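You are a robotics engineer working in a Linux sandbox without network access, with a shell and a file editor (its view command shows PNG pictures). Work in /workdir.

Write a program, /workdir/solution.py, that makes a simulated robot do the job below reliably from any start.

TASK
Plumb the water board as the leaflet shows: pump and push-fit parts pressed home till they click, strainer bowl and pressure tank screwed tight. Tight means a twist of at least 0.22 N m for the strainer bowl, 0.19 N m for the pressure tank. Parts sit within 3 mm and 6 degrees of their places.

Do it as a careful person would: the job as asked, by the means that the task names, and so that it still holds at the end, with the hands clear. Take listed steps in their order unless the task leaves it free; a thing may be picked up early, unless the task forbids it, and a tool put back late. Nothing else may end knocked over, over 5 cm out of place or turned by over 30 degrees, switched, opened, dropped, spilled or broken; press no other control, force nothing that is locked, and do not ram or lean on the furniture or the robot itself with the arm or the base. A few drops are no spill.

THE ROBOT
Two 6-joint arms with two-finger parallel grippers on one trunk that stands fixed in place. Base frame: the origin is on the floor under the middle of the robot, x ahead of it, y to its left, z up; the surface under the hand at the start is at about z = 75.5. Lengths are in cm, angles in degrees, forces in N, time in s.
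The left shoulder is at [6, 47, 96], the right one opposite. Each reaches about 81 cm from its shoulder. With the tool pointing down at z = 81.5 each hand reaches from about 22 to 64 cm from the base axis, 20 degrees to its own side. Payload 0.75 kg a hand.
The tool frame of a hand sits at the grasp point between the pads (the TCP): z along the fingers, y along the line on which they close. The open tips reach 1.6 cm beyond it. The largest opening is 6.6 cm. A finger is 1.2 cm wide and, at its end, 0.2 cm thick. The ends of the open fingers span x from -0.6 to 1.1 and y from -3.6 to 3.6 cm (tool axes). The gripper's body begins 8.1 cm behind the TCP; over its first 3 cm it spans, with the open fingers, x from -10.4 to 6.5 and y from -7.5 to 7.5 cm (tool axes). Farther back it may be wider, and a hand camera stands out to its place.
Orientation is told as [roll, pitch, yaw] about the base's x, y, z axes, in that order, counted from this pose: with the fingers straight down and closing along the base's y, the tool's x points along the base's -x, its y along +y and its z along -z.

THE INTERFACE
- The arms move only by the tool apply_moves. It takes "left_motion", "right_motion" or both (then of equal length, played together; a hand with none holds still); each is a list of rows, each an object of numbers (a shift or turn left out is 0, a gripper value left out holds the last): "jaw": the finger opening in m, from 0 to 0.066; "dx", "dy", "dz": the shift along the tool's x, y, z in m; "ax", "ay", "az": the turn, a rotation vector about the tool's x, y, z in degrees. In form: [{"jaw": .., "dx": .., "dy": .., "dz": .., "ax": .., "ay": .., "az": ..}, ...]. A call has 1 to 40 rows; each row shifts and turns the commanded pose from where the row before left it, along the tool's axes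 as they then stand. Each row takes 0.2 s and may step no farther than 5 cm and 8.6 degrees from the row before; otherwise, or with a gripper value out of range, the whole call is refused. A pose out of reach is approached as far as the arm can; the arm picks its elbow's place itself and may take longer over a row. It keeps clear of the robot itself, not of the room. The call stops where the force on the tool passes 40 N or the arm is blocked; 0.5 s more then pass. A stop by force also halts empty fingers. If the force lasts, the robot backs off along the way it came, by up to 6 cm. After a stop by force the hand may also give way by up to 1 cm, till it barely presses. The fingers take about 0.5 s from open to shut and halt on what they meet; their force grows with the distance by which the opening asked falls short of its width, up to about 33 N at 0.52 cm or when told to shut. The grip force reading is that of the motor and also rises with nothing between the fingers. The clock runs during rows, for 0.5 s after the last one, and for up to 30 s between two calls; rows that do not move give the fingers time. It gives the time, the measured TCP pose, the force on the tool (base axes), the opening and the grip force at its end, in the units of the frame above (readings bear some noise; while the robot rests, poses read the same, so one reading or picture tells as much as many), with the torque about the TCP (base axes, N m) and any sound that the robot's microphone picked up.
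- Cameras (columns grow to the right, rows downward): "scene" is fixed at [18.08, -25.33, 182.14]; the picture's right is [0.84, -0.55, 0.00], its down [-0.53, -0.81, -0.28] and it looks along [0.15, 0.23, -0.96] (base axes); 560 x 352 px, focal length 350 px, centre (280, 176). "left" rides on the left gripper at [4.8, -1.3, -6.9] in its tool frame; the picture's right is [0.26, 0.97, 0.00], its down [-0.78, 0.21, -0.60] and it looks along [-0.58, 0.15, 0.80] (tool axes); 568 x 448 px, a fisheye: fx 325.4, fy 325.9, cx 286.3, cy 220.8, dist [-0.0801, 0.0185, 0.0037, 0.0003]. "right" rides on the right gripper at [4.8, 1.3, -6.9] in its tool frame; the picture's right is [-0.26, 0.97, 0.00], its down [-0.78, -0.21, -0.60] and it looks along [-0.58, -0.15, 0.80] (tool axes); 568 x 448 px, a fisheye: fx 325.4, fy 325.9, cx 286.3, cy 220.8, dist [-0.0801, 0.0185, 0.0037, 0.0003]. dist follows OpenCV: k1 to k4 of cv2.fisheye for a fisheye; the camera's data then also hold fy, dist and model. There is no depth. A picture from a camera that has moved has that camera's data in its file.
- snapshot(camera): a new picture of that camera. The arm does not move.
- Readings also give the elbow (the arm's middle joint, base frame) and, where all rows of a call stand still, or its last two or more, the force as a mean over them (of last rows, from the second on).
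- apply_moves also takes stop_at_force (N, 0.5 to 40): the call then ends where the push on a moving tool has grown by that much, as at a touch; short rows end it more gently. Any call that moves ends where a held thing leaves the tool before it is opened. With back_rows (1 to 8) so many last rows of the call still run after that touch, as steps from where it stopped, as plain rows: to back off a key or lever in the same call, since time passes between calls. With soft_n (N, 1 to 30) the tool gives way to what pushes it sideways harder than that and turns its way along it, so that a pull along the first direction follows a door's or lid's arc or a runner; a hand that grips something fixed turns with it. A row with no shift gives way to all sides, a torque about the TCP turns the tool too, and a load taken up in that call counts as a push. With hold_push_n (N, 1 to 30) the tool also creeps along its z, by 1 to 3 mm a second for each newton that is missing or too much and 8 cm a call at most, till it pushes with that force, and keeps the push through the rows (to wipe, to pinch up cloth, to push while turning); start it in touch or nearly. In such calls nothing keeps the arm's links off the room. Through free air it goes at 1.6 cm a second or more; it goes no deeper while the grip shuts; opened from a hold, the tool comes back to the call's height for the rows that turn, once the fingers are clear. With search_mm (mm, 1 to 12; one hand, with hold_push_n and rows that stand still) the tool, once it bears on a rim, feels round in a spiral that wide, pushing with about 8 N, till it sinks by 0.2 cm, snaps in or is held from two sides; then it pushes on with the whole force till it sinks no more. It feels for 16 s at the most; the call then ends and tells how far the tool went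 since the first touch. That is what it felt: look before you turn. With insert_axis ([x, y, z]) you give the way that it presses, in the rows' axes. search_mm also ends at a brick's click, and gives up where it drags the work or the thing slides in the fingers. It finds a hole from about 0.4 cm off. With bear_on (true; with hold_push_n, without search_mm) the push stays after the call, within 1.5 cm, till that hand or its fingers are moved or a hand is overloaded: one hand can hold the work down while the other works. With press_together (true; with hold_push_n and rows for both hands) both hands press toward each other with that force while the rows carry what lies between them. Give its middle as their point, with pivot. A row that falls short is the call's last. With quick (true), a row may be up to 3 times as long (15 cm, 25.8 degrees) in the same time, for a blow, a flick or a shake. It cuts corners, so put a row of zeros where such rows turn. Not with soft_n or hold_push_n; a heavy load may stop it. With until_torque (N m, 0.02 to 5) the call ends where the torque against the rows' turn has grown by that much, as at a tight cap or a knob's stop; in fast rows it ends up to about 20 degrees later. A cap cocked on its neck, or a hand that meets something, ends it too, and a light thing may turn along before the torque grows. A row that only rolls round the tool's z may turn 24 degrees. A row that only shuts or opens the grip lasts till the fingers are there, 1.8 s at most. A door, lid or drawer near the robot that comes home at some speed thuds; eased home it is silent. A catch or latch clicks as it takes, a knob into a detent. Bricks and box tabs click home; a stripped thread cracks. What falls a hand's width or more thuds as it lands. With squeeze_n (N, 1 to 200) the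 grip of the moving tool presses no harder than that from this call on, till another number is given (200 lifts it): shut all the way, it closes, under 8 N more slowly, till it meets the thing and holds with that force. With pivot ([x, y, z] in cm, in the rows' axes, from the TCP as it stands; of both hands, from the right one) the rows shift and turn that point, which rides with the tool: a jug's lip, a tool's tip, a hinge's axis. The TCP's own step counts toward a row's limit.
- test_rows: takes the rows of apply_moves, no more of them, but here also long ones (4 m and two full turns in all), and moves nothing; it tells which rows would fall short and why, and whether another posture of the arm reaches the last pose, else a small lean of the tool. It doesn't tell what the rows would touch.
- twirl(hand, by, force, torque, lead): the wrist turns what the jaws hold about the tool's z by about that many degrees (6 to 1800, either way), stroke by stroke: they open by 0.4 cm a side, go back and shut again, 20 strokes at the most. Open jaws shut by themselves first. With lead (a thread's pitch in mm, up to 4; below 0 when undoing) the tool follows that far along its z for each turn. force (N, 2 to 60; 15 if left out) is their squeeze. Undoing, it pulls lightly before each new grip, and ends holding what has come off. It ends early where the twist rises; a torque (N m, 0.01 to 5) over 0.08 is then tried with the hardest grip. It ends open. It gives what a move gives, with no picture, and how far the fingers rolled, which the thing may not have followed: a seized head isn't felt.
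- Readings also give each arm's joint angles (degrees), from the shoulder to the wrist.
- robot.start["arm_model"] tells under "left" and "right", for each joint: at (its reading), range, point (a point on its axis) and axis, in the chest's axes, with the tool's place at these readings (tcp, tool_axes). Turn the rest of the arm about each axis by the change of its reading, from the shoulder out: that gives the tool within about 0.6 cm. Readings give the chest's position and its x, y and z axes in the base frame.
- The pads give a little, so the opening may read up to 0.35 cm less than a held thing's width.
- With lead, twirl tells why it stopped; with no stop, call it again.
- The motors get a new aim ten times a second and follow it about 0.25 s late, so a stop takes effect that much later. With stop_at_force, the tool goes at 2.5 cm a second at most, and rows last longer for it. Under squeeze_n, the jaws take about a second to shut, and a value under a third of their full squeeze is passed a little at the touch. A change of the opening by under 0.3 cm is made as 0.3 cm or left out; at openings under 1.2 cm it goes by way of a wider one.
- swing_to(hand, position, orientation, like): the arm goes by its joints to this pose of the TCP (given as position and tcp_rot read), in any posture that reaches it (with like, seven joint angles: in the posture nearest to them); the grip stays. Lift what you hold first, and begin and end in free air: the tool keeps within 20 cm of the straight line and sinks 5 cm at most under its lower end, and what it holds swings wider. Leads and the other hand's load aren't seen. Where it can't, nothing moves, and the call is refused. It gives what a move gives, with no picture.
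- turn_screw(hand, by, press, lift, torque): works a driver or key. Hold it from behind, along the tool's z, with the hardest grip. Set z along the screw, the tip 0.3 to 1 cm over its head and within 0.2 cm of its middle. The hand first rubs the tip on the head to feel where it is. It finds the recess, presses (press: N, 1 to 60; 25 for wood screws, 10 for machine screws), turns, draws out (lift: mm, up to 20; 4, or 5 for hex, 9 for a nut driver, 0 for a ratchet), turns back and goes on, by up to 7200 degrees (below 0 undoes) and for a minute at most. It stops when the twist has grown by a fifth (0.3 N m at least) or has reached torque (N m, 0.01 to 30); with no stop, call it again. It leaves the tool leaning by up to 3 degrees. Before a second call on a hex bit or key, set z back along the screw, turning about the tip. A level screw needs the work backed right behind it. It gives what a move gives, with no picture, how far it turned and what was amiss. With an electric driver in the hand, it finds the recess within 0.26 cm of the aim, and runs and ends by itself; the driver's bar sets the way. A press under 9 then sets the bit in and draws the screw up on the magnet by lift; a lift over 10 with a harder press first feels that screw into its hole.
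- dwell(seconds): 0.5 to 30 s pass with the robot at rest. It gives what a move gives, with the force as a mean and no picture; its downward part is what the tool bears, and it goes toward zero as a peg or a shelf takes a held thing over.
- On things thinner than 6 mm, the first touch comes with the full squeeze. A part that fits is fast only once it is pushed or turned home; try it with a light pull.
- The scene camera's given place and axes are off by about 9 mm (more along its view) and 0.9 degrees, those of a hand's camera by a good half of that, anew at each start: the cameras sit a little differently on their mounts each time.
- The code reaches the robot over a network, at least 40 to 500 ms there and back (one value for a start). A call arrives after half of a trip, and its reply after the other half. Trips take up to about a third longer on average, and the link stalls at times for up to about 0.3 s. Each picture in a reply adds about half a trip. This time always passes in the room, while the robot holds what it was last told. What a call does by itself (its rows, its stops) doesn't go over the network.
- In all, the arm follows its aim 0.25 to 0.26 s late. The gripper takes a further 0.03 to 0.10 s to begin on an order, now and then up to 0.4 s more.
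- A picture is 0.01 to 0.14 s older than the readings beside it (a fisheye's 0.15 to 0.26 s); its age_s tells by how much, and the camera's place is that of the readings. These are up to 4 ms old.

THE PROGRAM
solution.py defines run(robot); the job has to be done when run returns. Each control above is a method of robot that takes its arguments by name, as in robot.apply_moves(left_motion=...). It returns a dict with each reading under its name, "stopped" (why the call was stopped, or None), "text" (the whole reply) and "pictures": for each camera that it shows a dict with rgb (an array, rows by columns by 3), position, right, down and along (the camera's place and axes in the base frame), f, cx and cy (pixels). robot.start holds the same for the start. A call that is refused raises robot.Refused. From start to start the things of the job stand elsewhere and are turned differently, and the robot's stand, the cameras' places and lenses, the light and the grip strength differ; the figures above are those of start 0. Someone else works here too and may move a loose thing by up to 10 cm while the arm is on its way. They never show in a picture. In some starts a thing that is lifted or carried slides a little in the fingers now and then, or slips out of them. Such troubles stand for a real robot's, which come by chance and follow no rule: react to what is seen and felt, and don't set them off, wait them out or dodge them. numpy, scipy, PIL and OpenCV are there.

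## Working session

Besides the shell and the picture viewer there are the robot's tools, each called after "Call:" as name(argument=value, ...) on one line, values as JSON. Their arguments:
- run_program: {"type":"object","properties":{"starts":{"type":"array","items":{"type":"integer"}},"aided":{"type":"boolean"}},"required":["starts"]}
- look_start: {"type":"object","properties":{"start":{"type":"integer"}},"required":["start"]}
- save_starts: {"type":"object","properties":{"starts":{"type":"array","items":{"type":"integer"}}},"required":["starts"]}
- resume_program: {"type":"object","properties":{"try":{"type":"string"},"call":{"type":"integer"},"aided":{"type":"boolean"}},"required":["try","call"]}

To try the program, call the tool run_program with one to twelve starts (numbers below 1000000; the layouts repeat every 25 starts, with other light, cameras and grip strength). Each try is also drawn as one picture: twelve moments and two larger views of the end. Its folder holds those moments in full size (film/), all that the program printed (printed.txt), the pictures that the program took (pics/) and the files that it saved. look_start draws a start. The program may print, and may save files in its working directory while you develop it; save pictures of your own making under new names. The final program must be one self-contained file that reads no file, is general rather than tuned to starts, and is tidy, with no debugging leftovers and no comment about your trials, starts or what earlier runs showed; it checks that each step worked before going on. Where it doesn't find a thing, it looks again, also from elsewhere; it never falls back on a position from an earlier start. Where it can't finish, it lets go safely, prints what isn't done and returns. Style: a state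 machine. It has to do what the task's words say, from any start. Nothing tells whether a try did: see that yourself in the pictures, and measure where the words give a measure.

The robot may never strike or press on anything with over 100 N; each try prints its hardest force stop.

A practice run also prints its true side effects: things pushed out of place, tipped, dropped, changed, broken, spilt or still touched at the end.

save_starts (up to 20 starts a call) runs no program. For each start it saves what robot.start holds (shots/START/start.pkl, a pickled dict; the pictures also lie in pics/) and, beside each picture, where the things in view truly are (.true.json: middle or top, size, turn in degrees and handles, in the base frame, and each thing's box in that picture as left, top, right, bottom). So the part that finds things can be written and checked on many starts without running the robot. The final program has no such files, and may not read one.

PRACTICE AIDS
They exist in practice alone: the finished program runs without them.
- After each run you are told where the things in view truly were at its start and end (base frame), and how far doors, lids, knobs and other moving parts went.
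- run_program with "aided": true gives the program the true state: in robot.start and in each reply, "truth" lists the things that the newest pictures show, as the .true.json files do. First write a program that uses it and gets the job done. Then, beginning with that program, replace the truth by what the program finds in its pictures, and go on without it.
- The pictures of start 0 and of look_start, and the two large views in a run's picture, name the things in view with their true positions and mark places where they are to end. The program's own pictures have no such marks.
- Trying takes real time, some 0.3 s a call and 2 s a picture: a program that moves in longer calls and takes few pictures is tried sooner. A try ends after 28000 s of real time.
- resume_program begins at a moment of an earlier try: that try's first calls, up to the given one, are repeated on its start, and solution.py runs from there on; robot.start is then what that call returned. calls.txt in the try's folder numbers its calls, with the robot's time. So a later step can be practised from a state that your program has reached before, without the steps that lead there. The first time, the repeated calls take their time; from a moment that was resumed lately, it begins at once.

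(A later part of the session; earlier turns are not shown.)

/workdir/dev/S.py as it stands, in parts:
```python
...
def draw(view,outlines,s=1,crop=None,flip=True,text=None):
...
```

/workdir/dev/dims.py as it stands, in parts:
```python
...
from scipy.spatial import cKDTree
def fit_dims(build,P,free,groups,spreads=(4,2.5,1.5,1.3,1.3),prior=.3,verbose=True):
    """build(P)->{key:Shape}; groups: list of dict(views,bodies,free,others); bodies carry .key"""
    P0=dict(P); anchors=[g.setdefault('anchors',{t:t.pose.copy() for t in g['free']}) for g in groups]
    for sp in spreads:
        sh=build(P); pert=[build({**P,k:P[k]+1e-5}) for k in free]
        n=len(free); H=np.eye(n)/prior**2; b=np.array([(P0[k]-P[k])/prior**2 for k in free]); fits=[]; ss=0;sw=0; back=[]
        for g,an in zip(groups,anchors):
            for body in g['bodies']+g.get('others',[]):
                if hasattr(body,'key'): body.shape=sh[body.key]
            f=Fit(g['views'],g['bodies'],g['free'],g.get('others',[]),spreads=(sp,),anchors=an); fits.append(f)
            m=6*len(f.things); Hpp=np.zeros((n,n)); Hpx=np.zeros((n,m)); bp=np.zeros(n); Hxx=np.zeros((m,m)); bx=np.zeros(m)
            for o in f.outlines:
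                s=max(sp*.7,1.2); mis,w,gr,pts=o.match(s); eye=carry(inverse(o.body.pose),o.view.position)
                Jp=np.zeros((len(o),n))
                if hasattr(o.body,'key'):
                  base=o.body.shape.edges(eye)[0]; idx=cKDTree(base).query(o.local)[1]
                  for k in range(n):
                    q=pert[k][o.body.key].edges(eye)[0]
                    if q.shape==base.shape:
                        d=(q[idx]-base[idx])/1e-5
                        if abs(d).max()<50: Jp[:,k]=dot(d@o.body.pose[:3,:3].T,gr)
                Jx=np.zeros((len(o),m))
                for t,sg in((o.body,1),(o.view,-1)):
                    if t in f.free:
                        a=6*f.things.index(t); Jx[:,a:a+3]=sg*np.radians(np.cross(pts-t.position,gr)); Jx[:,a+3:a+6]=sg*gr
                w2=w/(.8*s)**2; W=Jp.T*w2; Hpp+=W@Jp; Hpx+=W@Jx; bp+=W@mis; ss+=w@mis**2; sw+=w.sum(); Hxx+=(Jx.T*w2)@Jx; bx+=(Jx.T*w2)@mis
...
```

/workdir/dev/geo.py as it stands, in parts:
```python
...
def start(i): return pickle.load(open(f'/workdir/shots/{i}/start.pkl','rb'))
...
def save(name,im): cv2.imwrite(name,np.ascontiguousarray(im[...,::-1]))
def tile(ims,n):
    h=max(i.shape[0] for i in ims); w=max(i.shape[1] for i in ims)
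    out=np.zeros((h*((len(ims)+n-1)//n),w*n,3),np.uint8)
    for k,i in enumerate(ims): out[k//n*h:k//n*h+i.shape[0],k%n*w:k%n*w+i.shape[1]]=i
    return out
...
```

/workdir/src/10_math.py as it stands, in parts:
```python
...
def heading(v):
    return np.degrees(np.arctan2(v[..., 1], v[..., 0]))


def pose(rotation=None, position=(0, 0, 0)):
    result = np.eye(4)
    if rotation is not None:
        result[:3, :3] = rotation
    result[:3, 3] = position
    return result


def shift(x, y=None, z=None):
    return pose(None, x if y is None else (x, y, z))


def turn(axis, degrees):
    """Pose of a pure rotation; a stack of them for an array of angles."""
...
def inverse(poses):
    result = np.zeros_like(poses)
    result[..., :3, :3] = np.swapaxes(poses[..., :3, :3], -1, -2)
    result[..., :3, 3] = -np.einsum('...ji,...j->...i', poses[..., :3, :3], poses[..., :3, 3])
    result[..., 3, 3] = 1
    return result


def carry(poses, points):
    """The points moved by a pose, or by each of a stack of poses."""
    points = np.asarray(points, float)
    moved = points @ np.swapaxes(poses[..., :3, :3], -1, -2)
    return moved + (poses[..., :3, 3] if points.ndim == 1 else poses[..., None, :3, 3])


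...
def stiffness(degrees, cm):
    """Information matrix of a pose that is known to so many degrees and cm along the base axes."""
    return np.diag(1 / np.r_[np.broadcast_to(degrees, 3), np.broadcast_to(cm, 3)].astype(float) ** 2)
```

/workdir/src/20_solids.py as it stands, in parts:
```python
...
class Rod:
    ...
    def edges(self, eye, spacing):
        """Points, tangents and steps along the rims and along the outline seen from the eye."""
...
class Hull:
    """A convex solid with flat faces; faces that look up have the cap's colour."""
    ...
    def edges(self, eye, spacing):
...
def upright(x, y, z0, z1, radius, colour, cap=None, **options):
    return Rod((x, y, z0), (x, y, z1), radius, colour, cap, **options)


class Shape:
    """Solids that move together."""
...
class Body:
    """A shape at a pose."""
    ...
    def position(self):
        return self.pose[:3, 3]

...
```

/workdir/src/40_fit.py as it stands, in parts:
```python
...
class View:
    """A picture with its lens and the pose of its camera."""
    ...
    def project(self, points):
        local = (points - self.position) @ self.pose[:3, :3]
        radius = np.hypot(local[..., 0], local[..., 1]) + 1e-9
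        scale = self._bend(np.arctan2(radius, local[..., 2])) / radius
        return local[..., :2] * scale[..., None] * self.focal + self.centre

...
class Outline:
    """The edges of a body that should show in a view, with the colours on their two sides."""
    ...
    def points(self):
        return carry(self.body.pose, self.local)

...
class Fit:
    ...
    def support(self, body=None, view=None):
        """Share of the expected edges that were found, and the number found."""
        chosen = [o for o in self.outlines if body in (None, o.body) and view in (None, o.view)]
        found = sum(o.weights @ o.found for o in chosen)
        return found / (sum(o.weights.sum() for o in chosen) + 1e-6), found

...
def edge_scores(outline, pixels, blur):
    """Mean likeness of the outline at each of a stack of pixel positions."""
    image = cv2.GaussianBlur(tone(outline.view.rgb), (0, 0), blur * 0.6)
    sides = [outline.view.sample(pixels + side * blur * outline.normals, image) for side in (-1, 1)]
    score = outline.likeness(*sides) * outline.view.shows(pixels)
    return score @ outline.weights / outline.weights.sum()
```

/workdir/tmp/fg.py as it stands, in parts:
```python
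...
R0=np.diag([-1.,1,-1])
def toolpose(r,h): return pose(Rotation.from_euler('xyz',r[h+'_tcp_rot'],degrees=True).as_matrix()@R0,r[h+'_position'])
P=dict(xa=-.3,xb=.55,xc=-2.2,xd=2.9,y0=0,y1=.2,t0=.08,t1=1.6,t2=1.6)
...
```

View /workdir/tmp/m.png

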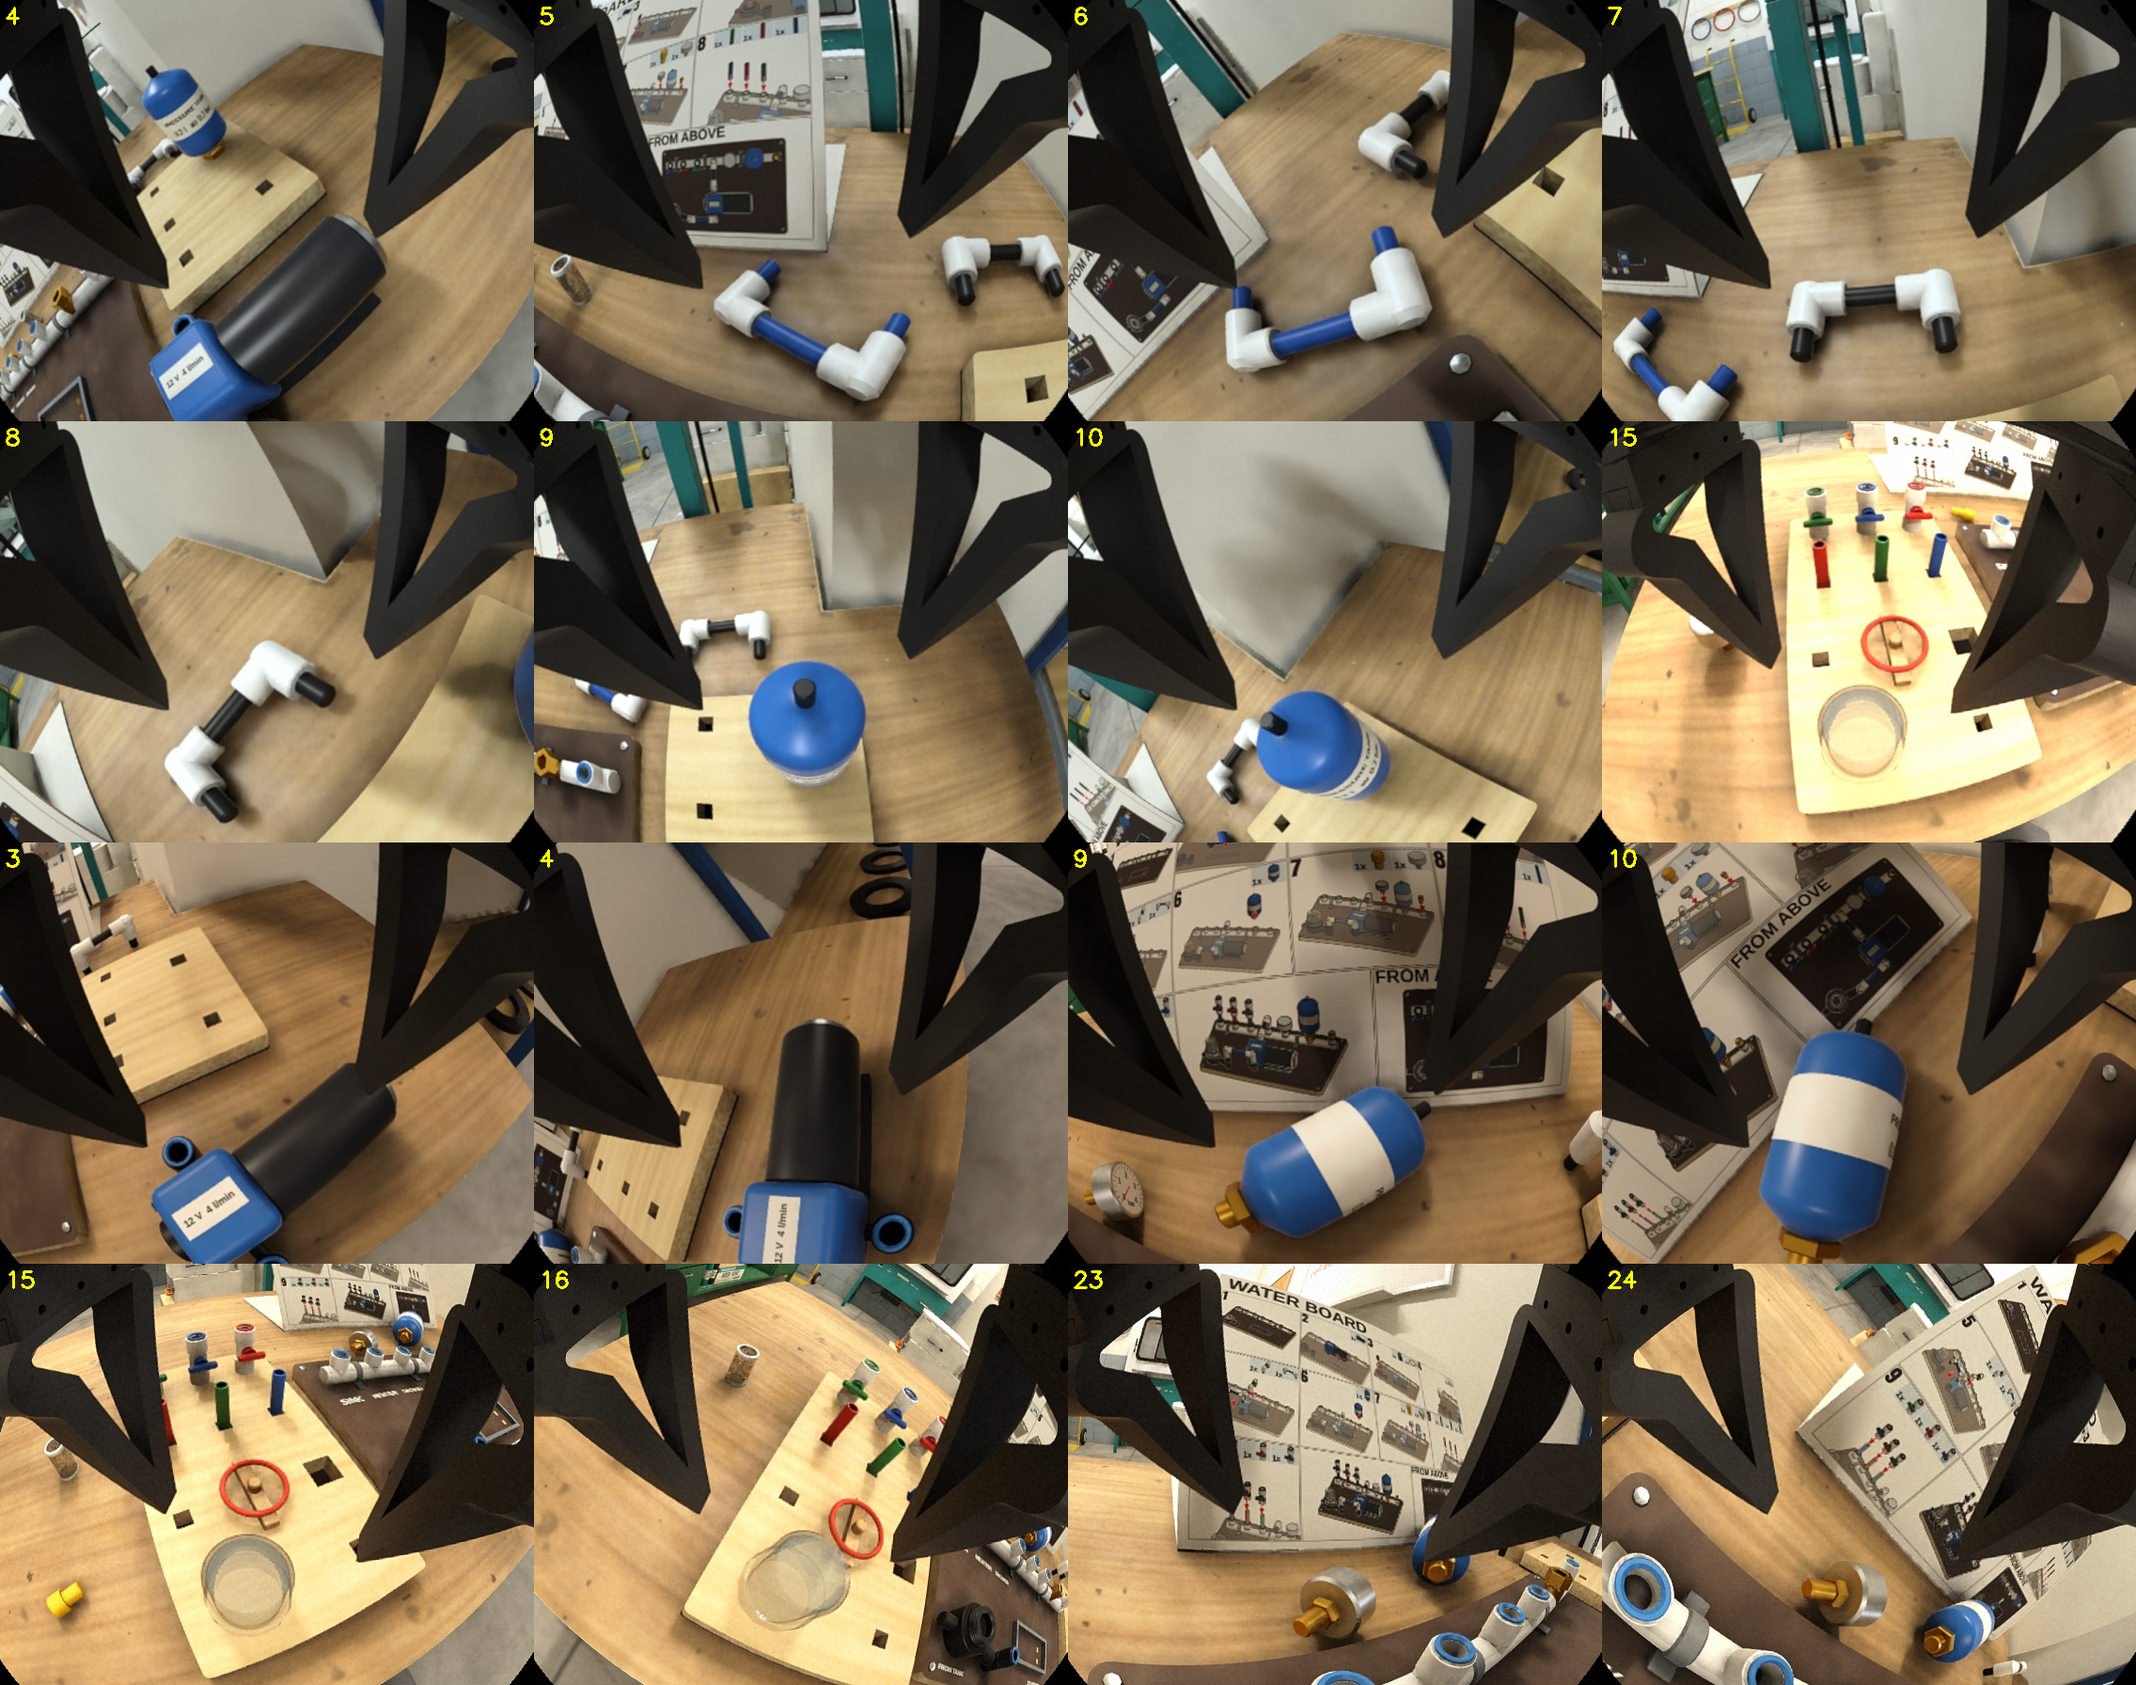

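```bash
cd /workdir; cat > dev/models.py <<'EOF'
from S import *
R0=np.diag([-1.,1,-1])
def toolpose(r,h): return pose(Rotation.from_euler('xyz',r[h+'_tcp_rot'],degrees=True).as_matrix()@R0,r[h+'_position'])
def finger(s):
    c=[(-.085,0,1.6),(.955,0,1.6),(-1.967,.481,-4),(2.049,.481,-4),(-.085,.01,1.6),(.955,.01,1.6),(-1.967,2.587,-4),(2.049,2.587,-4)]
    return Shape([Hull(np.array(c)*(1,s,1),BLACK),box((1.5,3.6),(0,s*2.6),(-7,-2.5),BLACK,trust=-1),box((-3.2,3.6),(s*.4,s*2.6),(-7,-3.8),BLACK,trust=-1)],.12)
FING={s:finger(s) for s in(1,-1)}
def calib(c,r,h):
    v=View(c); v.pose=inverse(toolpose(r,h))@v.pose; w=r[h+'_width']; bs=[Body('f',FING[s],shift(0,s*w/2,0)) for s in(1,-1)]
    an={v:v.pose.copy()}; os_=[Outline(v,b,bs) for b in bs]
    d=np.array(list(itertools.product(np.arange(-1,1.01,.1),np.arange(-.9,.91,.1),np.arange(-1.2,1.21,.3))))
    sc=sum(edge_scores(o,v.project(o.points()[None]-d[:,None]),3) for o in os_)-.02*dot(d,d)
    v.pose=shift(d[sc.argmax()])@v.pose
    Fit([v],bs,{v:stiffness(.35,.4)},anchors=an,spreads=(6,3,2,1.5)); return v.pose
def hexa(x,y,z0,z1,r,col,cap=None,ph=0,trust=1):
    t=np.radians(np.arange(6)*60+ph); return Hull([(x+r*np.cos(a),y+r*np.sin(a),z) for a in t for z in(z0,z1)],col,cap,trust)
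def flat(xs,ys,z,col,trust=1): return box(xs,ys,(z-.3,z+.01),col,trust=trust)
P=dict(bx=12.5,by=20.5,mx=7.5,mz=1.9,mr=1.1,my0=-19.,my1=18.5,sr=1.05,sz=4.3,cr=.88,cz=4.5,br=.62,
 p1=17.05,p2=11.9,p3=6.7,p4=1.,p5=-4.1,p6=-11.4,p7=-17.65,hz=4.8,hz0=3.7,hr=1.3,hi=.8,hb=1.0,k1=14.6,k2=4.,k3=-7.7,kw=.45,kr=1.2,
 cx=-4.6,cy=-3.55,cw=3.05,cl=6.7,ct=.6,ch=1.,ox=-9.2,oy=10.,oz=4.5,tx=-7.35,ty=16.,tr=2.75,tz=3.,nr=2.1,nz=4.2,ni=1.4,wx=11.3,wy=19.3,wr=.4,qy=-7.6,qx=.9,qw=.4,iz=1.5,ir=.8,
 # pump
 uy=4.55,ux=4.6,uz=4.5,uh0=2.,uh1=7.1,uhw=2.6,uhz=6.4,uhb=1.2,umr=2.2,umz=3.7,um0=-6.9,ue=-7.3,uer=2.,ul0=3.,ul1=6.2,ulw=.8,ukr=1.5,uk1=8.2,ubw=2.3,ubl=5.9,ubz=.8,usr=1.,
 # links
 lz=4.05,lr=1.05,l0=1.7,l1=2.3,lt=.6,ltop=5.1,
 # tank
 ar=2.8,a0=1.,a1=1.7,a2=3.3,a3=10.8,a4=11.7,a5=12.2,ab0=6.3,ab1=9.8,as_=.7,ah=1.3,an=1.1,ar4=2.2,av=.42,
 # gauge, stop, screen, bowl, ring, valve
 g1=2.3,g2=3.1,gh=.95,gf=1.95,y1=1.6,yr=.9,ys=.6,er=1.2,ei=.9,eh=.35,em=1.1,wr0=2.6,wr1=2.3,wh=1.2,wi=2.25,rr=2.3,rt=.2,
 vr=1.0,vz=5.4,vc=.86,vb=.6,vhx=-2.2,vhz=2.8,vhl=1.5,vhr=.35,vsr=.6,vx=11.3,
 # holders
 fx=15.5,fy=8.5,rx=3.5,rh=.7,f1x=-4.5,f1y=-5.,f1w=1.3,f2x=-5.,f2y=6.3,f2w=.7,f3x=-11.5,f3y=-4.5,f3w=.7,
 jx=9.5,jy=8.,j1x=-6.,j1y=4.5,j2y=-4.5,j3x=-1.,j3y=5.5,j4x=6.5,j5x=4.,j5y=-4.,jw=.7,j5w=.8)
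def port(x,y,z,P,col,z0,r=None):
    return [upright(x,y,z0,z-P['cz']+P['sz'],r or P['sr'],col,rims=(0,1),trust=.5),upright(x,y,z-.3,z,P['cr'],SKY,rims=(0,1),trust=2),upright(x,y,z-.01,z+.01,P['br'],BORE if col!=BLACK else BLACK,rims=(0,1),trust=2)]
def board(P):
    g=type('g',(),P); s=[box((-g.bx,g.bx),(-g.by,g.by),(-1.5,0),PLY_EDGE,BROWN,trust=.3),Rod((g.mx,g.my0,g.mz),(g.mx,g.my1,g.mz),g.mr,WHITE,trust=.5)]
    for k in(1,2,3,4,5,7): s+=port(g.mx,P[f'p{k}'],g.cz,P,WHITE,g.mz)
    s+=[hexa(g.mx,g.p6,g.hz0,g.hz,g.hr,BRASS,YELLOW,90),hexa(g.mx,g.p6,g.hz-.3,g.hz+.01,g.hi,(90,50,10),None,90),upright(g.mx,g.p6,g.mz,g.hz0,g.hb,(120,75,15),rims=(0,0),trust=.5)]
    for y in(g.k1,g.k2,g.k3): s+=[Rod((g.mx,y-g.kw,g.mz),(g.mx,y+g.kw,g.mz),g.kr,(115,112,105)),box((g.mx-2,g.mx+2),(y-g.kw,y+g.kw),(0,.25),DARK_GREY,trust=0)]
    for k in(-1,1):
        s+=[box((g.cx+k*g.cw,g.cx+k*(g.cw-g.ct)),(g.cy-g.cl,g.cy+g.cl),(0,g.ch),DARK_GREY,GREY),box((g.cx-g.cw,g.cx+g.cw),(g.cy+k*g.cl,g.cy+k*(g.cl-g.ct)),(0,g.ch),DARK_GREY,GREY)]
        s+=[flat((g.cx+k*g.qx-g.qw,g.cx+k*g.qx+g.qw),(g.qy-g.qw,g.qy+g.qw),.03,(210,140,30))]
        s+=[upright(k*g.wx,j*g.wy,0,.1,g.wr,(200,195,185),rims=(0,1)) for j in(-1,1)]
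    s+=port(g.ox,g.oy,g.oz,P,BLACK,0)
    s+=[upright(g.tx,g.ty,0,g.tz,g.tr,BLACK,(48,45,40)),upright(g.tx,g.ty,g.tz,g.nz,g.nr,BLACK,(52,49,44),rims=(0,1)),upright(g.tx,g.ty,g.nz-.1,g.nz+.01,g.ni,(28,26,24),rims=(0,1)),
        Rod((g.tx,g.ty,g.iz),(g.ox,g.oy,g.iz),g.ir,BLACK,rims=(0,0),trust=.5),Rod((g.tx,g.ty,g.iz),(g.tx,g.ty+4.4,g.iz),g.ir,BLACK,trust=0)]
    return Shape(s,.4)
def pump(P):
    g=type('g',(),P); s=[box((-g.ubw,g.ubw),(-g.ubl,g.ubl),(0,g.ubz),BLACK,trust=.5),Rod((0,g.um0,g.umz),(0,g.uh0,g.umz),g.umr,BLACK),Rod((0,g.ue,g.umz),(0,g.um0,g.umz),g.uer,GREY,trust=.5),Rod((0,g.uh1,g.umz),(0,g.uk1,g.umz),g.ukr,BLACK,trust=.5),
      Hull([(i*(g.uhw-a),y,z) for i in(-1,1) for a,z in((0,g.uhb),(0,g.uhz-.45),(.45,g.uhz)) for y in(g.uh0+a,g.uh1-a)],AZURE,trust=.4),flat((-g.ulw,g.ulw),(g.ul0,g.ul1),g.uhz,WHITE),Rod((-g.ux,g.uy,1.9),(g.ux,g.uy,1.9),.8,BLACK,trust=0)]
    for k in(-1,1): s+=port(k*g.ux,g.uy,g.uz,P,BLACK,1.2,g.usr)
    return Shape(s)
def link(P,span,col):
    g=type('g',(),P); s=[Rod((0,-span/2,g.lz),(0,span/2,g.lz),g.lt,col,rims=(0,0))]
    for k in(-1,1):
        y=k*span/2; s+=[upright(0,y,0,g.l0,g.lt,col,rims=(1,0)),upright(0,y,g.l0,g.ltop-.3,g.lr,WHITE),Rod((0,y,g.lz),(0,y-k*g.l1,g.lz),g.lr,WHITE,rims=(0,1)),upright(0,y,g.ltop-.3,g.ltop,g.lr,WHITE,end_radius=.75,rims=(0,1),trust=.5)]
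    return Shape(s,.25)
def tank(P):
    g=type('g',(),P)
    return Shape([upright(0,0,0,g.a0,g.as_,BRASS,rims=(1,0)),upright(0,0,g.a0,g.a1,g.ah,BRASS,trust=.1),upright(0,0,g.a1,g.a2,g.an,AZURE,end_radius=g.ar,trust=.5),upright(0,0,g.a2,g.ab0,g.ar,AZURE,rims=(0,0)),upright(0,0,g.ab0,g.ab1,g.ar,WHITE),upright(0,0,g.ab1,g.a3,g.ar,AZURE,rims=(0,1)),
      upright(0,0,g.a3,g.a4,g.ar,AZURE,end_radius=g.ar4,rims=(0,1),trust=.5),upright(0,0,g.a4,g.a5,g.ar4,AZURE,end_radius=.6,rims=(0,0),trust=.5),upright(0,0,g.a5,13.4,g.av,BLACK)])
def gauge(P):
    g=type('g',(),P)
    return Shape([upright(0,0,0,g.g1,.6,BRASS,rims=(1,0)),upright(0,0,g.g1,g.g2,g.gh,BRASS,trust=.1),upright(0,0,g.g2,4.7,2.1,(150,130,100),(240,235,228))],.25)
def stop(P):
    g=type('g',(),P); return Shape([upright(0,0,0,g.y1,g.ys,YELLOW,rims=(1,0)),upright(0,0,g.y1,3.3,g.yr,YELLOW)],.15)
def screen(P):
    g=type('g',(),P); return Shape([upright(0,0,0,g.eh,g.er,SHADED_WHITE,trust=.3),upright(0,0,g.eh,4-g.eh,g.em,(140,115,85),rims=(0,0),trust=.5),upright(0,0,4-g.eh,4,g.er,WHITE),upright(0,0,3.9,4.01,g.ei,(130,105,75),rims=(0,1))],.2)
def ring(P):
    g=type('g',(),P); t=np.radians(np.arange(21)*18); c=np.stack([g.rr*np.cos(t),g.rr*np.sin(t),0*t+.2],1)*(1.008,1.008,1)
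    return Shape([Rod(a,b,g.rt,(225,70,40),rims=(0,0)) for a,b in zip(c,c[1:])],.35)
def riser(P,col): return Shape([upright(0,0,0,6.2,.6,col),upright(0,0,6.1,6.21,.42,tuple(np.array(col)*.35),rims=(0,1))],.2)
def valve(P,col):
    g=type('g',(),P); pale=tuple(np.array(col)*.8+50)
    return Shape([upright(0,0,0,g.vz,g.vr,WHITE,trust=.5),upright(0,0,g.vz,5.6,g.vc,pale,rims=(0,1)),upright(0,0,5.5,5.61,g.vb,BORE,rims=(0,1)),Rod((0,0,g.vhz),(g.vhx,0,g.vhz),g.vsr,col,rims=(0,0),trust=.5),Rod((g.vhx,-g.vhl,g.vhz),(g.vhx,g.vhl,g.vhz),g.vhr,col)],.2)
def hole(x,y,w): return flat((x-w,x+w),(y-w,y+w),0,(95,70,40))
def rack(P):
    g=type('g',(),P)
    return Shape([box((-g.fx,g.fx),(-g.fy,g.fy),(-2.2,0),(190,155,90),PALE_WOOD,trust=.5),hole(g.f1x,g.f1y,g.f1w),hole(g.f2x,g.f2y,g.f2w),hole(g.f3x,g.f3y,g.f3w)]+[hole(g.rx,y,g.rh) for y in(-5.2,0,5.2)]
      +[box((-7.8,-1.2),(.1,.9),(0,.8),WOOD,trust=0),upright(-4.5,.5,.8,1.6,.4,WOOD,trust=0)],.4)
def holder(P):
    g=type('g',(),P)
    return Shape([box((-g.jx,g.jx),(-g.jy,g.jy),(-2.2,0),(190,155,90),PALE_WOOD,trust=.5),hole(g.j1x,g.j1y,g.jw),hole(g.j1x,g.j2y,g.jw),hole(g.j3x,g.j3y,g.jw),hole(g.j4x,g.j3y,g.jw),hole(g.j5x,g.j5y,g.j5w)],.4)
def bowl(P):
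    g=type('g',(),P); return Shape([upright(0,0,0,g.wh,g.wr0,(190,170,125),trust=.5),upright(0,0,g.wh,4.8,g.wr1,(190,170,125))])
MAKE=dict(board=board,pump=pump,long=lambda P:link(P,9,PAINTS['blue']),short=lambda P:link(P,7.5,BLACK),tank=tank,gauge=gauge,stop=stop,screen=screen,ring=ring,rack=rack,holder=holder,bowl=bowl)
for c,col in PAINTS.items(): MAKE[c+' riser']=lambda P,col=col:riser(P,col); MAKE[c+' valve']=lambda P,col=col:valve(P,col)
import os
if os.path.exists('/workdir/dev/P.json'): P.update(json.load(open('/workdir/dev/P.json')))
class Lazy(dict):
    def __init__(s,P): s.P=dict(P)
    def __missing__(s,k): s[k]=MAKE[k](s.P); return s[k]
def coarse(view,bodies,centre,rot=6,step=1.,blur=4,roll=(-6,-4,-2,0,2,4,6),n=400):
    os_=[o for o in (Outline(view,b,bodies) for b in bodies) if len(o)]
    if not os_: return 0
    o=os_[0]; pts=np.concatenate([x.points() for x in os_]); w=np.concatenate([x.weights for x in os_]); k=np.random.default_rng(0).choice(len(w),min(n,len(w)),False,w/w.sum())
    o.normals=np.concatenate([x.normals for x in os_])[k]; o.tones=np.concatenate([x.tones for x in os_],1)[:,k]; o.own=np.concatenate([x.own for x in os_],1)[:,k]; o.weights=np.ones(len(k)); pts=pts[k]
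    a=np.arange(-rot,rot+.01,step); rv=np.array(list(itertools.product(a,a,roll)))@view.pose[:3,:3].T; R=Rotation.from_rotvec(rv,degrees=True).as_matrix()
    sc=edge_scores(o,view.project((pts-centre)@R+centre),blur)-1e-4*dot(rv,rv); b=sc.argmax()
    view.pose=shift(centre)@pose(R[b])@shift(-centre)@view.pose; return sc[b]
EOF
python3 - <<'EOF'
import pickle
for s in (0,11,24):
    L=pickle.load(open(f'/workdir/runs/006_start{s}/log.pkl','rb')); d={}
    for l in L:
        for t in l['truth']: d[t['name'],tuple(t['centre'])]=t
    for t in d.values():
        if any(k in t['name'] for k in('link','tank','pump','board','gauge','stop')) and 'valve' not in t['name']: print(s,*[v for k,v in t.items() if k not in('box','boxes')])
EOF
```

```text
0 water pump [32.1, -33.2, 77.2] [15.6, 11.2, 6.4] -70.0 0 [74.0, 80.4]
0 long link pipe [49.1, -37.1, 77.0] [11.1, 2.1, 5.1] -83.0 0 [74.5, 79.6]
0 short link pipe [57.7, -31.5, 77.0] [2.1, 9.6, 5.1] -83.0 0 [74.5, 79.6]
0 pressure tank [64.8, -24.3, 76.8] [5.6, 5.6, 13.4] -35.0 90 [74.0, 79.6]
0 pressure gauge [39.3, 47.3, 76.4] [4.2, 4.2, 4.7] -74.0 0 [74.0, 78.7]
0 blanking stop [53.1, 48.1, 74.9] [1.8, 1.8, 3.3] 56.0 90 [74.0, 75.8]
0 parts board [42.5, 32.5, 75.9] [17.0, 31.0, 3.8] -90.0 0 [74.0, 77.8]
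0 parts board [55.0, -36.4, 75.1] [16.0, 19.0, 2.2] -83.0 0 [74.0, 76.2]
11 water pump [40.4, -31.1, 77.2] [15.6, 11.2, 6.4] 93.0 0 [74.0, 80.4]
11 long link pipe [66.9, -17.1, 76.6] [11.1, 2.1, 5.1] -115.0 0 [74.0, 79.1]
11 short link pipe [72.8, -32.8, 75.0] [2.1, 9.6, 5.1] -2.0 90 [74.0, 76.1]
11 pressure tank [63.5, -36.5, 81.9] [5.6, 5.6, 13.4] -90.0 0 [75.2, 88.6]
11 pressure gauge [36.6, 13.5, 76.4] [4.2, 4.2, 4.7] 156.0 0 [74.0, 78.7]
11 blanking stop [70.6, 46.9, 74.9] [1.8, 1.8, 3.3] 140.0 90 [74.0, 75.8]
11 parts board [52.5, 32.5, 75.9] [17.0, 31.0, 3.8] -90.0 0 [74.0, 77.8]
11 parts board [59.5, -32.5, 75.1] [16.0, 19.0, 2.2] -90.0 0 [74.0, 76.2]
11 pressure tank [62.7, -36.5, 82.0] [5.6, 5.6, 13.4] -93.0 7 [75.0, 89.0]
11 pressure tank [63.4, -36.5, 81.9] [5.6, 5.6, 13.4] -94.0 0 [75.2, 88.6]
24 water pump [34.9, -51.4, 77.2] [15.6, 11.2, 6.4] -77.0 0 [74.0, 80.4]
24 long link pipe [29.2, -26.4, 75.0] [11.1, 2.1, 5.1] -81.0 90 [74.0, 76.1]
24 short link pipe [68.4, -43.3, 76.6] [2.1, 9.6, 5.1] 14.0 0 [74.0, 79.1]
24 pressure tank [67.7, -23.4, 76.8] [5.6, 5.6, 13.4] 36.0 90 [72.8, 80.8]
24 pressure gauge [62.9, -7.4, 76.1] [4.2, 4.2, 4.7] 27.0 90 [73.5, 78.8]
24 blanking stop [40.5, 33.2, 74.9] [1.8, 1.8, 3.3] -69.0 90 [74.0, 75.8]
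24 parts board [48.3, 16.3, 75.9] [17.0, 31.0, 3.8] -88.0 0 [74.0, 77.8]
24 parts board [54.5, -47.5, 75.1] [16.0, 19.0, 2.2] -90.0 0 [74.0, 76.2]
```

```bash
cd /workdir; cat > tmp/b0.py <<'EOF'
import sys; sys.path.insert(0,'dev')
from models import *
sh=Lazy(P)
def bodies_from(T):
    B=[]; rack=None
    def add(k,ps): b=Body(k,sh[k],ps[0]); b.key=k; b.alts=ps; B.append(b)
    for t in T:
        n=t['name']; c=np.array(t['centre']); yw=t['yaw']; h=t['size'][2]/2
        up=lambda dy=90:shift(c)@turn(Z,yw+dy)@shift(0,0,-h)
        lying=lambda:[shift(c)@turn(Z,yw+a)@turn(Y,90)@shift(0,0,-h) for a in(0,90,180,270)]
        if n=='parts board':
            k='rack' if t['size'][1]>20 else 'holder'; add(k,[shift(c[0],c[1],76.2)@turn(Z,yw+90)])
            if k=='rack': rack=B[-1]
        elif 'pump' in n: add('pump',[up()@shift(0,-.45,0)])
        elif 'link' in n: k=n.split()[0]; add(k,[up(90 if k=='long' else 0)] if t['tilt']<45 else lying())
        elif 'valve' in n: add(n.split('-')[0]+' valve',[up()@shift(.75,0,0)])
        elif 'riser' in n: add('red riser',[up()])
        elif n!='leaflet': add(n.split()[-1],[up()] if t['tilt']<45 else lying())
    for b in B:
        if 'riser' in b.key:
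            y=carry(inverse(rack.pose),b.position)[1]; b.key=b.name=('blue','green','red')[int(round(y/5.2))+1]+' riser'; b.shape=sh[b.key]
    return B
if __name__=='__main__':
  out={}
  for s in (0,4,11,24):
    L=pickle.load(open(f'runs/006_start{s}/log.pkl','rb')); d={}
    for l in L:
        for t in l['truth']: d.setdefault((t['name'],tuple(t['centre']) if t['name'] in('riser pipe','parts board') else 0),t)
    B=bodies_from(d.values()); st=start(s); M={h:calib(st['pictures'][h],st,h) for h in('left','right')}
    V=[]
    for l in L:
        v=View(l['cam']); h=l['hand']; v.tool=toolpose(l['read'],h); v.pose=v.tool@M[h]; v.h=h; v.mount=M[h]; v.q=np.array(l['read'][h+'_joint angles'])[[0,1,3,4,5,6]]; V.append(v)
    def hands(v):
        T=v.pose@inverse(v.mount); v.hand=[Body('f',FING[k],T@shift(0,k*3.3,0)) for k in(1,-1)]
    ringp=[b for b in B if b.key=='ring'][0].position
    bd=Body('board',sh['board'],shift(round(ringp[0]+5),ringp[1]-33,75.5)); bd.key='board'; bd.alts=[bd.pose]
    if s==24: bd.pose=shift(48,-15,75.5)
    B.append(bd)
    sure=[b for b in B if len(b.alts)==1 and b.key!='bowl']
    for it in range(2):
      for v in V:
        v.pose=v.tool@v.mount; hands(v); v.sc=coarse(v,sure,v.tool[:3,3]-v.tool[:3,2]*4,rot=9,step=1.2,blur=5); hands(v)
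        f=Fit([v],sure,{v:stiffness(2,1)},spreads=(12,8,5,3,2)); v.sup=f.support()[0]; hands(v); v.ol=f.outlines
      good=[v for v in V if v.sup>.4]
      an={v:v.tool@v.mount for v in good}
      f=Fit(good,sure,{**{v:stiffness(3,1) for v in good},bd:stiffness((.01,.01,3),(3,3,.02))},spreads=(10,8,5,3,2),anchors=an)
      print(s,np.round([v.sup for v in V],2),bd.position,heading(bd.pose[:3,0]))
      for b in B:
        if len(b.alts)>1 and it==0:
            r=[]
            for a in b.alts:
                b.pose=a.copy(); ff=Fit(good,[b],{b:stiffness(5,.5)},B,spreads=(8,4,2)); r.append(ff.support()[0])
            b.pose=b.alts[np.argmax(r)]; print(b.key,np.round(r,2))
      sure=[b for b in B if b.key!='bowl']
    save(f'tmp/b{s}.png',tile([draw(v,v.ol,text=i) for i,v in enumerate(V)][:15],4))
    out[s]=dict(V=[(v.pose,v.tool,v.mount,v.q,v.h,v.sup) for v in V],B=[(b.key,b.pose) for b in B])
  pickle.dump(out,open('tmp/b0.pkl','wb'))
EOF
time python3 tmp/b0.py
```

```text
0 [0.66 0.6  0.82 0.5  0.57 0.86 0.8  0.85 0.83 0.88 0.65 0.61 0.65 0.61 0.63 0.71 0.72 0.66 0.68 0.72 0.7  0.66 0.62 0.8  0.72 0.71 0.84] [42.99 -0.1  75.29] -0.1923307579085793
tank [0.39 0.04 0.24 0.06]
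stop [0.46 0.18 0.55 0.27]
0 [0.66 0.61 0.81 0.5  0.54 0.74 0.76 0.66 0.71 0.58 0.35 0.66 0.63 0.65 0.61 0.71 0.71 0.67 0.69 0.74 0.71 0.72 0.62 0.75 0.72 0.89 0.66] [43.03 -0.1  75.13] -0.25928451477043385
4 [0.59 0.55 0.66 0.46 0.45 0.54 0.66 0.86 0.89 0.53 0.58 0.6  0.67 0.51 0.55 0.67 0.62 0.63 0.65 0.7  0.7  0.46 0.78 0.72 0.67 0.63 0.69] [47.99 -0.08 75.29] -0.11556281062216041
long [0.07 0.16 0.07 0.48]
short [0.36 0.12 0.19 0.1 ]
stop [0.53 0.37 0.72 0.38]
4 [0.63 0.59 0.71 0.5  0.52 0.89 0.87 0.87 0.84 0.62 0.63 0.65 0.7  0.58 0.61 0.69 0.67 0.66 0.69 0.71 0.71 0.84 0.86 0.72 0.67 0.86 0.86] [48.03 -0.07 75.09] -0.12432575649018882
11 [0.56 0.59 0.67 0.45 0.55 0.7  0.73 0.55 0.27 0.56 0.53 0.58 0.77 0.55 0.55 0.78 0.75 0.7  0.71 0.69 0.69 0.57 0.68 0.59 0.53 1.   0.  ] [53.03 -0.05 75.24] -0.25337750548366417
short [0.59 0.27 0.24 0.16]
stop [0.63 0.56 0.78 0.47]
11 [0.6  0.63 0.7  0.48 0.55 0.7  0.7  0.69 0.5  0.63 0.54 0.62 0.77 0.6  0.54 0.78 0.78 0.69 0.72 0.69 0.7  0.6  0.69 0.6  0.58 0.91 0.94] [53.06 -0.07 75.16] -0.28087975908825397
24 [0.58 0.63 0.64 0.58 0.59 0.57 0.55 0.86 0.74 0.82 0.69 0.62 0.8  0.6  0.63 0.66 0.69 0.65 0.65 0.69 0.67 0.94 0.79 0.81 0.79 0.75 0.69] [ 47.96 -15.14  75.26] -0.30008899709585635
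long [0.05 0.1  0.05 0.64]
tank [0.05 0.3  0.04 0.44]
gauge [0.08 0.06 0.16 0.35]
stop [0.46 0.18 0.63 0.25]
24 [0.57 0.56 0.61 0.56 0.59 0.58 0.59 0.82 0.74 0.51 0.56 0.67 0.7  0.62 0.61 0.68 0.7  0.67 0.66 0.69 0.66 0.94 0.8  0.58 0.65 0.78 0.66] [ 48.08 -15.08  75.19] -0.24493103206891317
real	2m51.581s
user	2m48.943s
sys	0m2.524s
```

View /workdir/tmp/b0.png

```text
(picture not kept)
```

```bash
cd /workdir; python3 - <<'EOF'
import re
s=open('dev/dims.py').read()
s=s.replace("""                  for k in range(n):
""","""                  key=o.body.key
                  if key not in DEP or DEP[key][0]!=list(free):
                    e0=np.array([31.,17,23]); b0=sh[key].edges(e0)[0]; DEP[key]=(list(free),[k for k in range(n) if (lambda q:q.shape!=b0.shape or abs(q-b0).max()>0)(pert[k][key].edges(e0)[0])])
                  for k in DEP[key][1]:
""").replace("def fit_dims","DEP={}\ndef fit_dims")
open('dev/dims.py','w').write(s)
EOF
cat > tmp/b1.py <<'EOF'
import sys; sys.path.insert(0,'dev')
from models import *
from dims import fit_dims
import dims, models
def load(fn='tmp/b0.pkl'):
    D=pickle.load(open(fn,'rb')); sh=Lazy(P); G=[]; D0=pickle.load(open('tmp/b0.pkl','rb'))
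    for s,d in D.items():
        L=pickle.load(open(f'runs/006_start{s}/log.pkl','rb')); V=[]; B=[]; free={}; an={}
        for i,(l,x) in enumerate(zip(L,d['V'])):
            v=View(l['cam']); v.pose,v.tool,v.mount,v.q,v.h,v.sup=x; v.i=i; T=v.pose@inverse(v.mount); v.hand=[Body('f',FING[k],T@shift(0,k*3.3,0)) for k in(1,-1)]; V.append(v); free[v]=stiffness(3,1); an[v]=v.tool@v.mount
        for (k,p),(_,p0) in zip(d['B'],D0[s]['B']):
            b=Body(k,sh[k],p); b.key=k; B.append(b); an[b]=p0.copy()
            up=p[2,2]>.9
            if k=='board': an[b]=shift(round(p[0,3]),round(p[1,3]),75.3); free[b]=stiffness((.003,.003,.3),(.3,.3,.3))
            elif k in('rack','holder'): free[b]=stiffness((.003,.003,.1),(.01,.01,.002))
            elif k=='tank': free[b]=stiffness(5,.2)
            elif k=='pump': free[b]=stiffness((.01,.01,1),(.15,.15,.002))
            elif 'valve' in k: free[b]=stiffness((.3,.3,3),(.1,.1,.002))
            elif up: free[b]=stiffness((.5,.5,3),(.03,.03,.02))
            else: free[b]=stiffness(5,.1)
        G.append(dict(s=s,views=V,all=B,bodies=[b for b in B if b.key!='bowl'],free=free,anchors=an))
    return G
def store(G,fn='tmp/b1.pkl'): pickle.dump({g['s']:dict(V=[(v.pose,v.tool,v.mount,v.q,v.h,v.sup) for v in g['views']],B=[(b.key,b.pose) for b in g['all']]) for g in G},open(fn,'wb'))
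if __name__=='__main__':
    G=load(sys.argv[1]); exec(sys.argv[3] if len(sys.argv)>3 else '')
    fixed='fx fy jx jy rx vx wr0 wr1 wh wi ltop lz rr rt er yr uhz ubz uhb iz ue'.split()
    free=[k for k in P if k not in fixed]
    F=fit_dims(Lazy,P,free,G,spreads=eval(sys.argv[2]),prior=.1)
    json.dump(P,open('dev/P.json','w')); store(G)
    for g,f in zip(G,F):
        print(g['s'],[(b.key,b.position.round(2)) for b in g['all'] if b.key in('board','pump')],{b.key:round(f.support(b)[0],2) for b in g['bodies']})
        for v in g['views']: v.ol=f.outlines
    def crop(g,i,key,r,S=480):
        v=g['views'][i]; b=[b for b in g['all'] if b.key==key[0]][0]
        return draw(v,v.ol,S/(2*r),(v.project(carry(b.pose,key[1]) if len(key)>1 else b.middle).astype(int),r))
    a,b,c,d=G
    save('tmp/m.png',tile([crop(a,1,('board',(7.5,-14,3)),110),crop(a,2,('board',(-4.6,-3.5,1)),140),crop(b,14,('board',(-7.5,14,3)),110),crop(a,3,('pump',),160),crop(b,6,('long',),130),crop(a,10,('tank',),140),crop(d,23,('gauge',),70),crop(a,26,('stop',),50),crop(a,20,('blue valve',),110),crop(a,22,('screen',),60),crop(a,17,('ring',),160),crop(b,3,('holder',),130)],4))
EOF
time python3 tmp/b1.py tmp/b0.pkl "(7,5,4,3)" "P.update(j3x=-.5,j3y=5.,j4x=7.,a3=10.3,a4=11.3,a5=11.9,ab0=6,ab1=9.4)"
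```

```text
spread 7 rms 1.993 support [0.81 0.83 0.81 0.81]
spread 5 rms 1.2 support [0.82 0.84 0.82 0.82]
spread 4 rms 0.999 support [0.81 0.83 0.8  0.81]
spread 3 rms 0.875 support [0.79 0.82 0.79 0.8 ]
bx=12.527(0.010), by=20.504(0.009), mx=7.447(0.010), mz=1.404(0.011), mr=1.092(0.005), my0=-19.225(0.021), my1=18.786(0.019), sr=1.097(0.005), sz=4.077(0.013), cr=0.956(0.002), cz=4.141(0.009), br=0.601(0.003), p1=17.031(0.012), p2=11.838(0.011), p3=6.633(0.013), p4=1.028(0.014), p5=-4.178(0.013), p6=-11.524(0.015), p7=-17.765(0.013), hz=4.064(0.018), hz0=3.955(0.028), hr=1.524(0.012), hi=0.567(0.023), hb=1.191(0.022), k1=14.460(0.012), k2=3.870(0.015), k3=-7.766(0.015), kw=0.505(0.006), kr=1.122(0.006), cx=-4.556(0.009), cy=-3.468(0.011), cw=3.010(0.003), cl=6.613(0.006), ct=0.600(0.100), ch=1.000(0.100), ox=-9.050(0.011), oy=10.056(0.015), oz=4.201(0.014), tx=-7.024(0.011), ty=16.016(0.011), tr=2.692(0.005), tz=2.371(0.016), nr=1.928(0.008), nz=3.599(0.013), ni=1.368(0.007), wx=11.326(0.011), wy=19.289(0.011), wr=0.403(0.006), qy=-7.508(0.019), qx=1.004(0.015), qw=0.416(0.011), ir=0.773(0.015), uy=4.614(0.027), ux=4.507(0.010), uz=3.965(0.020), uh0=2.146(0.026), uh1=7.183(0.032), uhw=2.550(0.014), umr=2.432(0.010), umz=3.682(0.024), um0=-6.822(0.026), uer=2.125(0.039), ul0=2.911(0.029), ul1=6.523(0.032), ulw=0.812(0.007), ukr=1.409(0.042), uk1=8.086(0.045), ubw=2.334(0.015), ubl=5.915(0.041), usr=1.046(0.017), lr=1.021(0.003), l0=1.735(0.011), l1=2.245(0.007), lt=0.573(0.003), ar=2.776(0.006), a0=1.051(0.053), a1=1.847(0.035), a2=3.329(0.033), a3=10.472(0.030), a4=11.169(0.038), a5=12.212(0.048), ab0=5.801(0.022), ab1=8.839(0.021), as_=0.752(0.017), ah=1.367(0.034), an=1.077(0.058), ar4=2.402(0.030), av=0.414(0.010), g1=2.266(0.093), g2=2.751(0.033), gh=0.962(0.062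), gf=1.950(0.100), y1=1.755(0.025), ys=0.585(0.009), ei=0.914(0.006), eh=0.213(0.018), em=1.076(0.015), vr=1.051(0.005), vz=5.499(0.013), vc=0.947(0.004), vb=0.574(0.006), vhx=-1.974(0.010), vhz=2.828(0.013), vhl=1.403(0.007), vhr=0.383(0.004), vsr=0.716(0.011), rh=0.700(0.100), f1x=-4.493(0.011), f1y=-5.507(0.011), f1w=1.300(0.100), f2x=-4.520(0.014), f2y=6.004(0.012), f2w=0.634(0.008), f3x=-11.499(0.015), f3y=-4.501(0.017), f3w=0.700(0.100), j1x=-6.010(0.025), j1y=4.480(0.033), j2y=-4.494(0.028), j3x=-0.515(0.024), j3y=4.500(0.016), j4x=6.981(0.017), j5x=3.993(0.025), j5y=-3.997(0.024), jw=0.700(0.100), j5w=0.841(0.016)
0 [('pump', array([ 32.24, -33.6 ,  74.  ])), ('board', array([43.03, -0.03, 75.37]))] {'ring': np.float64(0.92), 'screen': np.float64(0.87), 'pump': np.float64(0.78), 'long': np.float64(0.83), 'short': np.float64(0.77), 'tank': np.float64(0.7), 'gauge': np.float64(0.73), 'stop': np.float64(0.81), 'blue riser': np.float64(0.64), 'red riser': np.float64(0.84), 'green riser': np.float64(0.79), 'blue valve': np.float64(0.73), 'red valve': np.float64(0.71), 'green valve': np.float64(0.74), 'rack': np.float64(0.92), 'holder': np.float64(0.96), 'board': np.float64(0.79)}
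4 [('pump', array([ 37.14, -30.83,  74.  ])), ('board', array([48.05, -0.06, 75.38]))] {'ring': np.float64(0.96), 'screen': np.float64(0.88), 'pump': np.float64(0.72), 'long': np.float64(0.87), 'short': np.float64(0.88), 'tank': np.float64(0.71), 'gauge': np.float64(0.71), 'stop': np.float64(0.91), 'blue riser': np.float64(0.75), 'red riser': np.float64(0.85), 'green riser': np.float64(0.81), 'blue valve': np.float64(0.75), 'red valve': np.float64(0.81), 'green valve': np.float64(0.72), 'rack': np.float64(0.92), 'holder': np.float64(0.94), 'board': np.float64(0.8)}
11 [('pump', array([ 40.43, -30.81,  74.  ])), ('board', array([53.04, -0.04, 75.41]))] {'ring': np.float64(0.97), 'screen': np.float64(0.97), 'pump': np.float64(0.75), 'long': np.float64(0.73), 'short': np.float64(0.81), 'tank': np.float64(0.57), 'gauge': np.float64(0.71), 'stop': np.float64(0.91), 'blue riser': np.float64(0.72), 'red riser': np.float64(0.86), 'green riser': np.float64(0.8), 'blue valve': np.float64(0.76), 'red valve': np.float64(0.77), 'green valve': np.float64(0.77), 'rack': np.float64(0.95), 'holder': np.float64(0.93), 'board': np.float64(0.77)}
24 [('pump', array([ 34.99, -51.75,  74.  ])), ('board', array([ 48.04, -15.02,  75.39]))] {'ring': np.float64(0.96), 'screen': np.float64(0.89), 'pump': np.float64(0.8), 'long': np.float64(0.91), 'short': np.float64(0.79), 'tank': np.float64(0.76), 'gauge': np.float64(0.53), 'stop': np.float64(0.9), 'blue riser': np.float64(0.7), 'red riser': np.float64(0.86), 'green riser': np.float64(0.84), 'blue valve': np.float64(0.71), 'red valve': np.float64(0.7), 'green valve': np.float64(0.73), 'rack': np.float64(0.93), 'holder': np.float64(0.95), 'board': np.float64(0.78)}
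real	2m53.152s
user	2m52.691s
sys	0m0.303s
```

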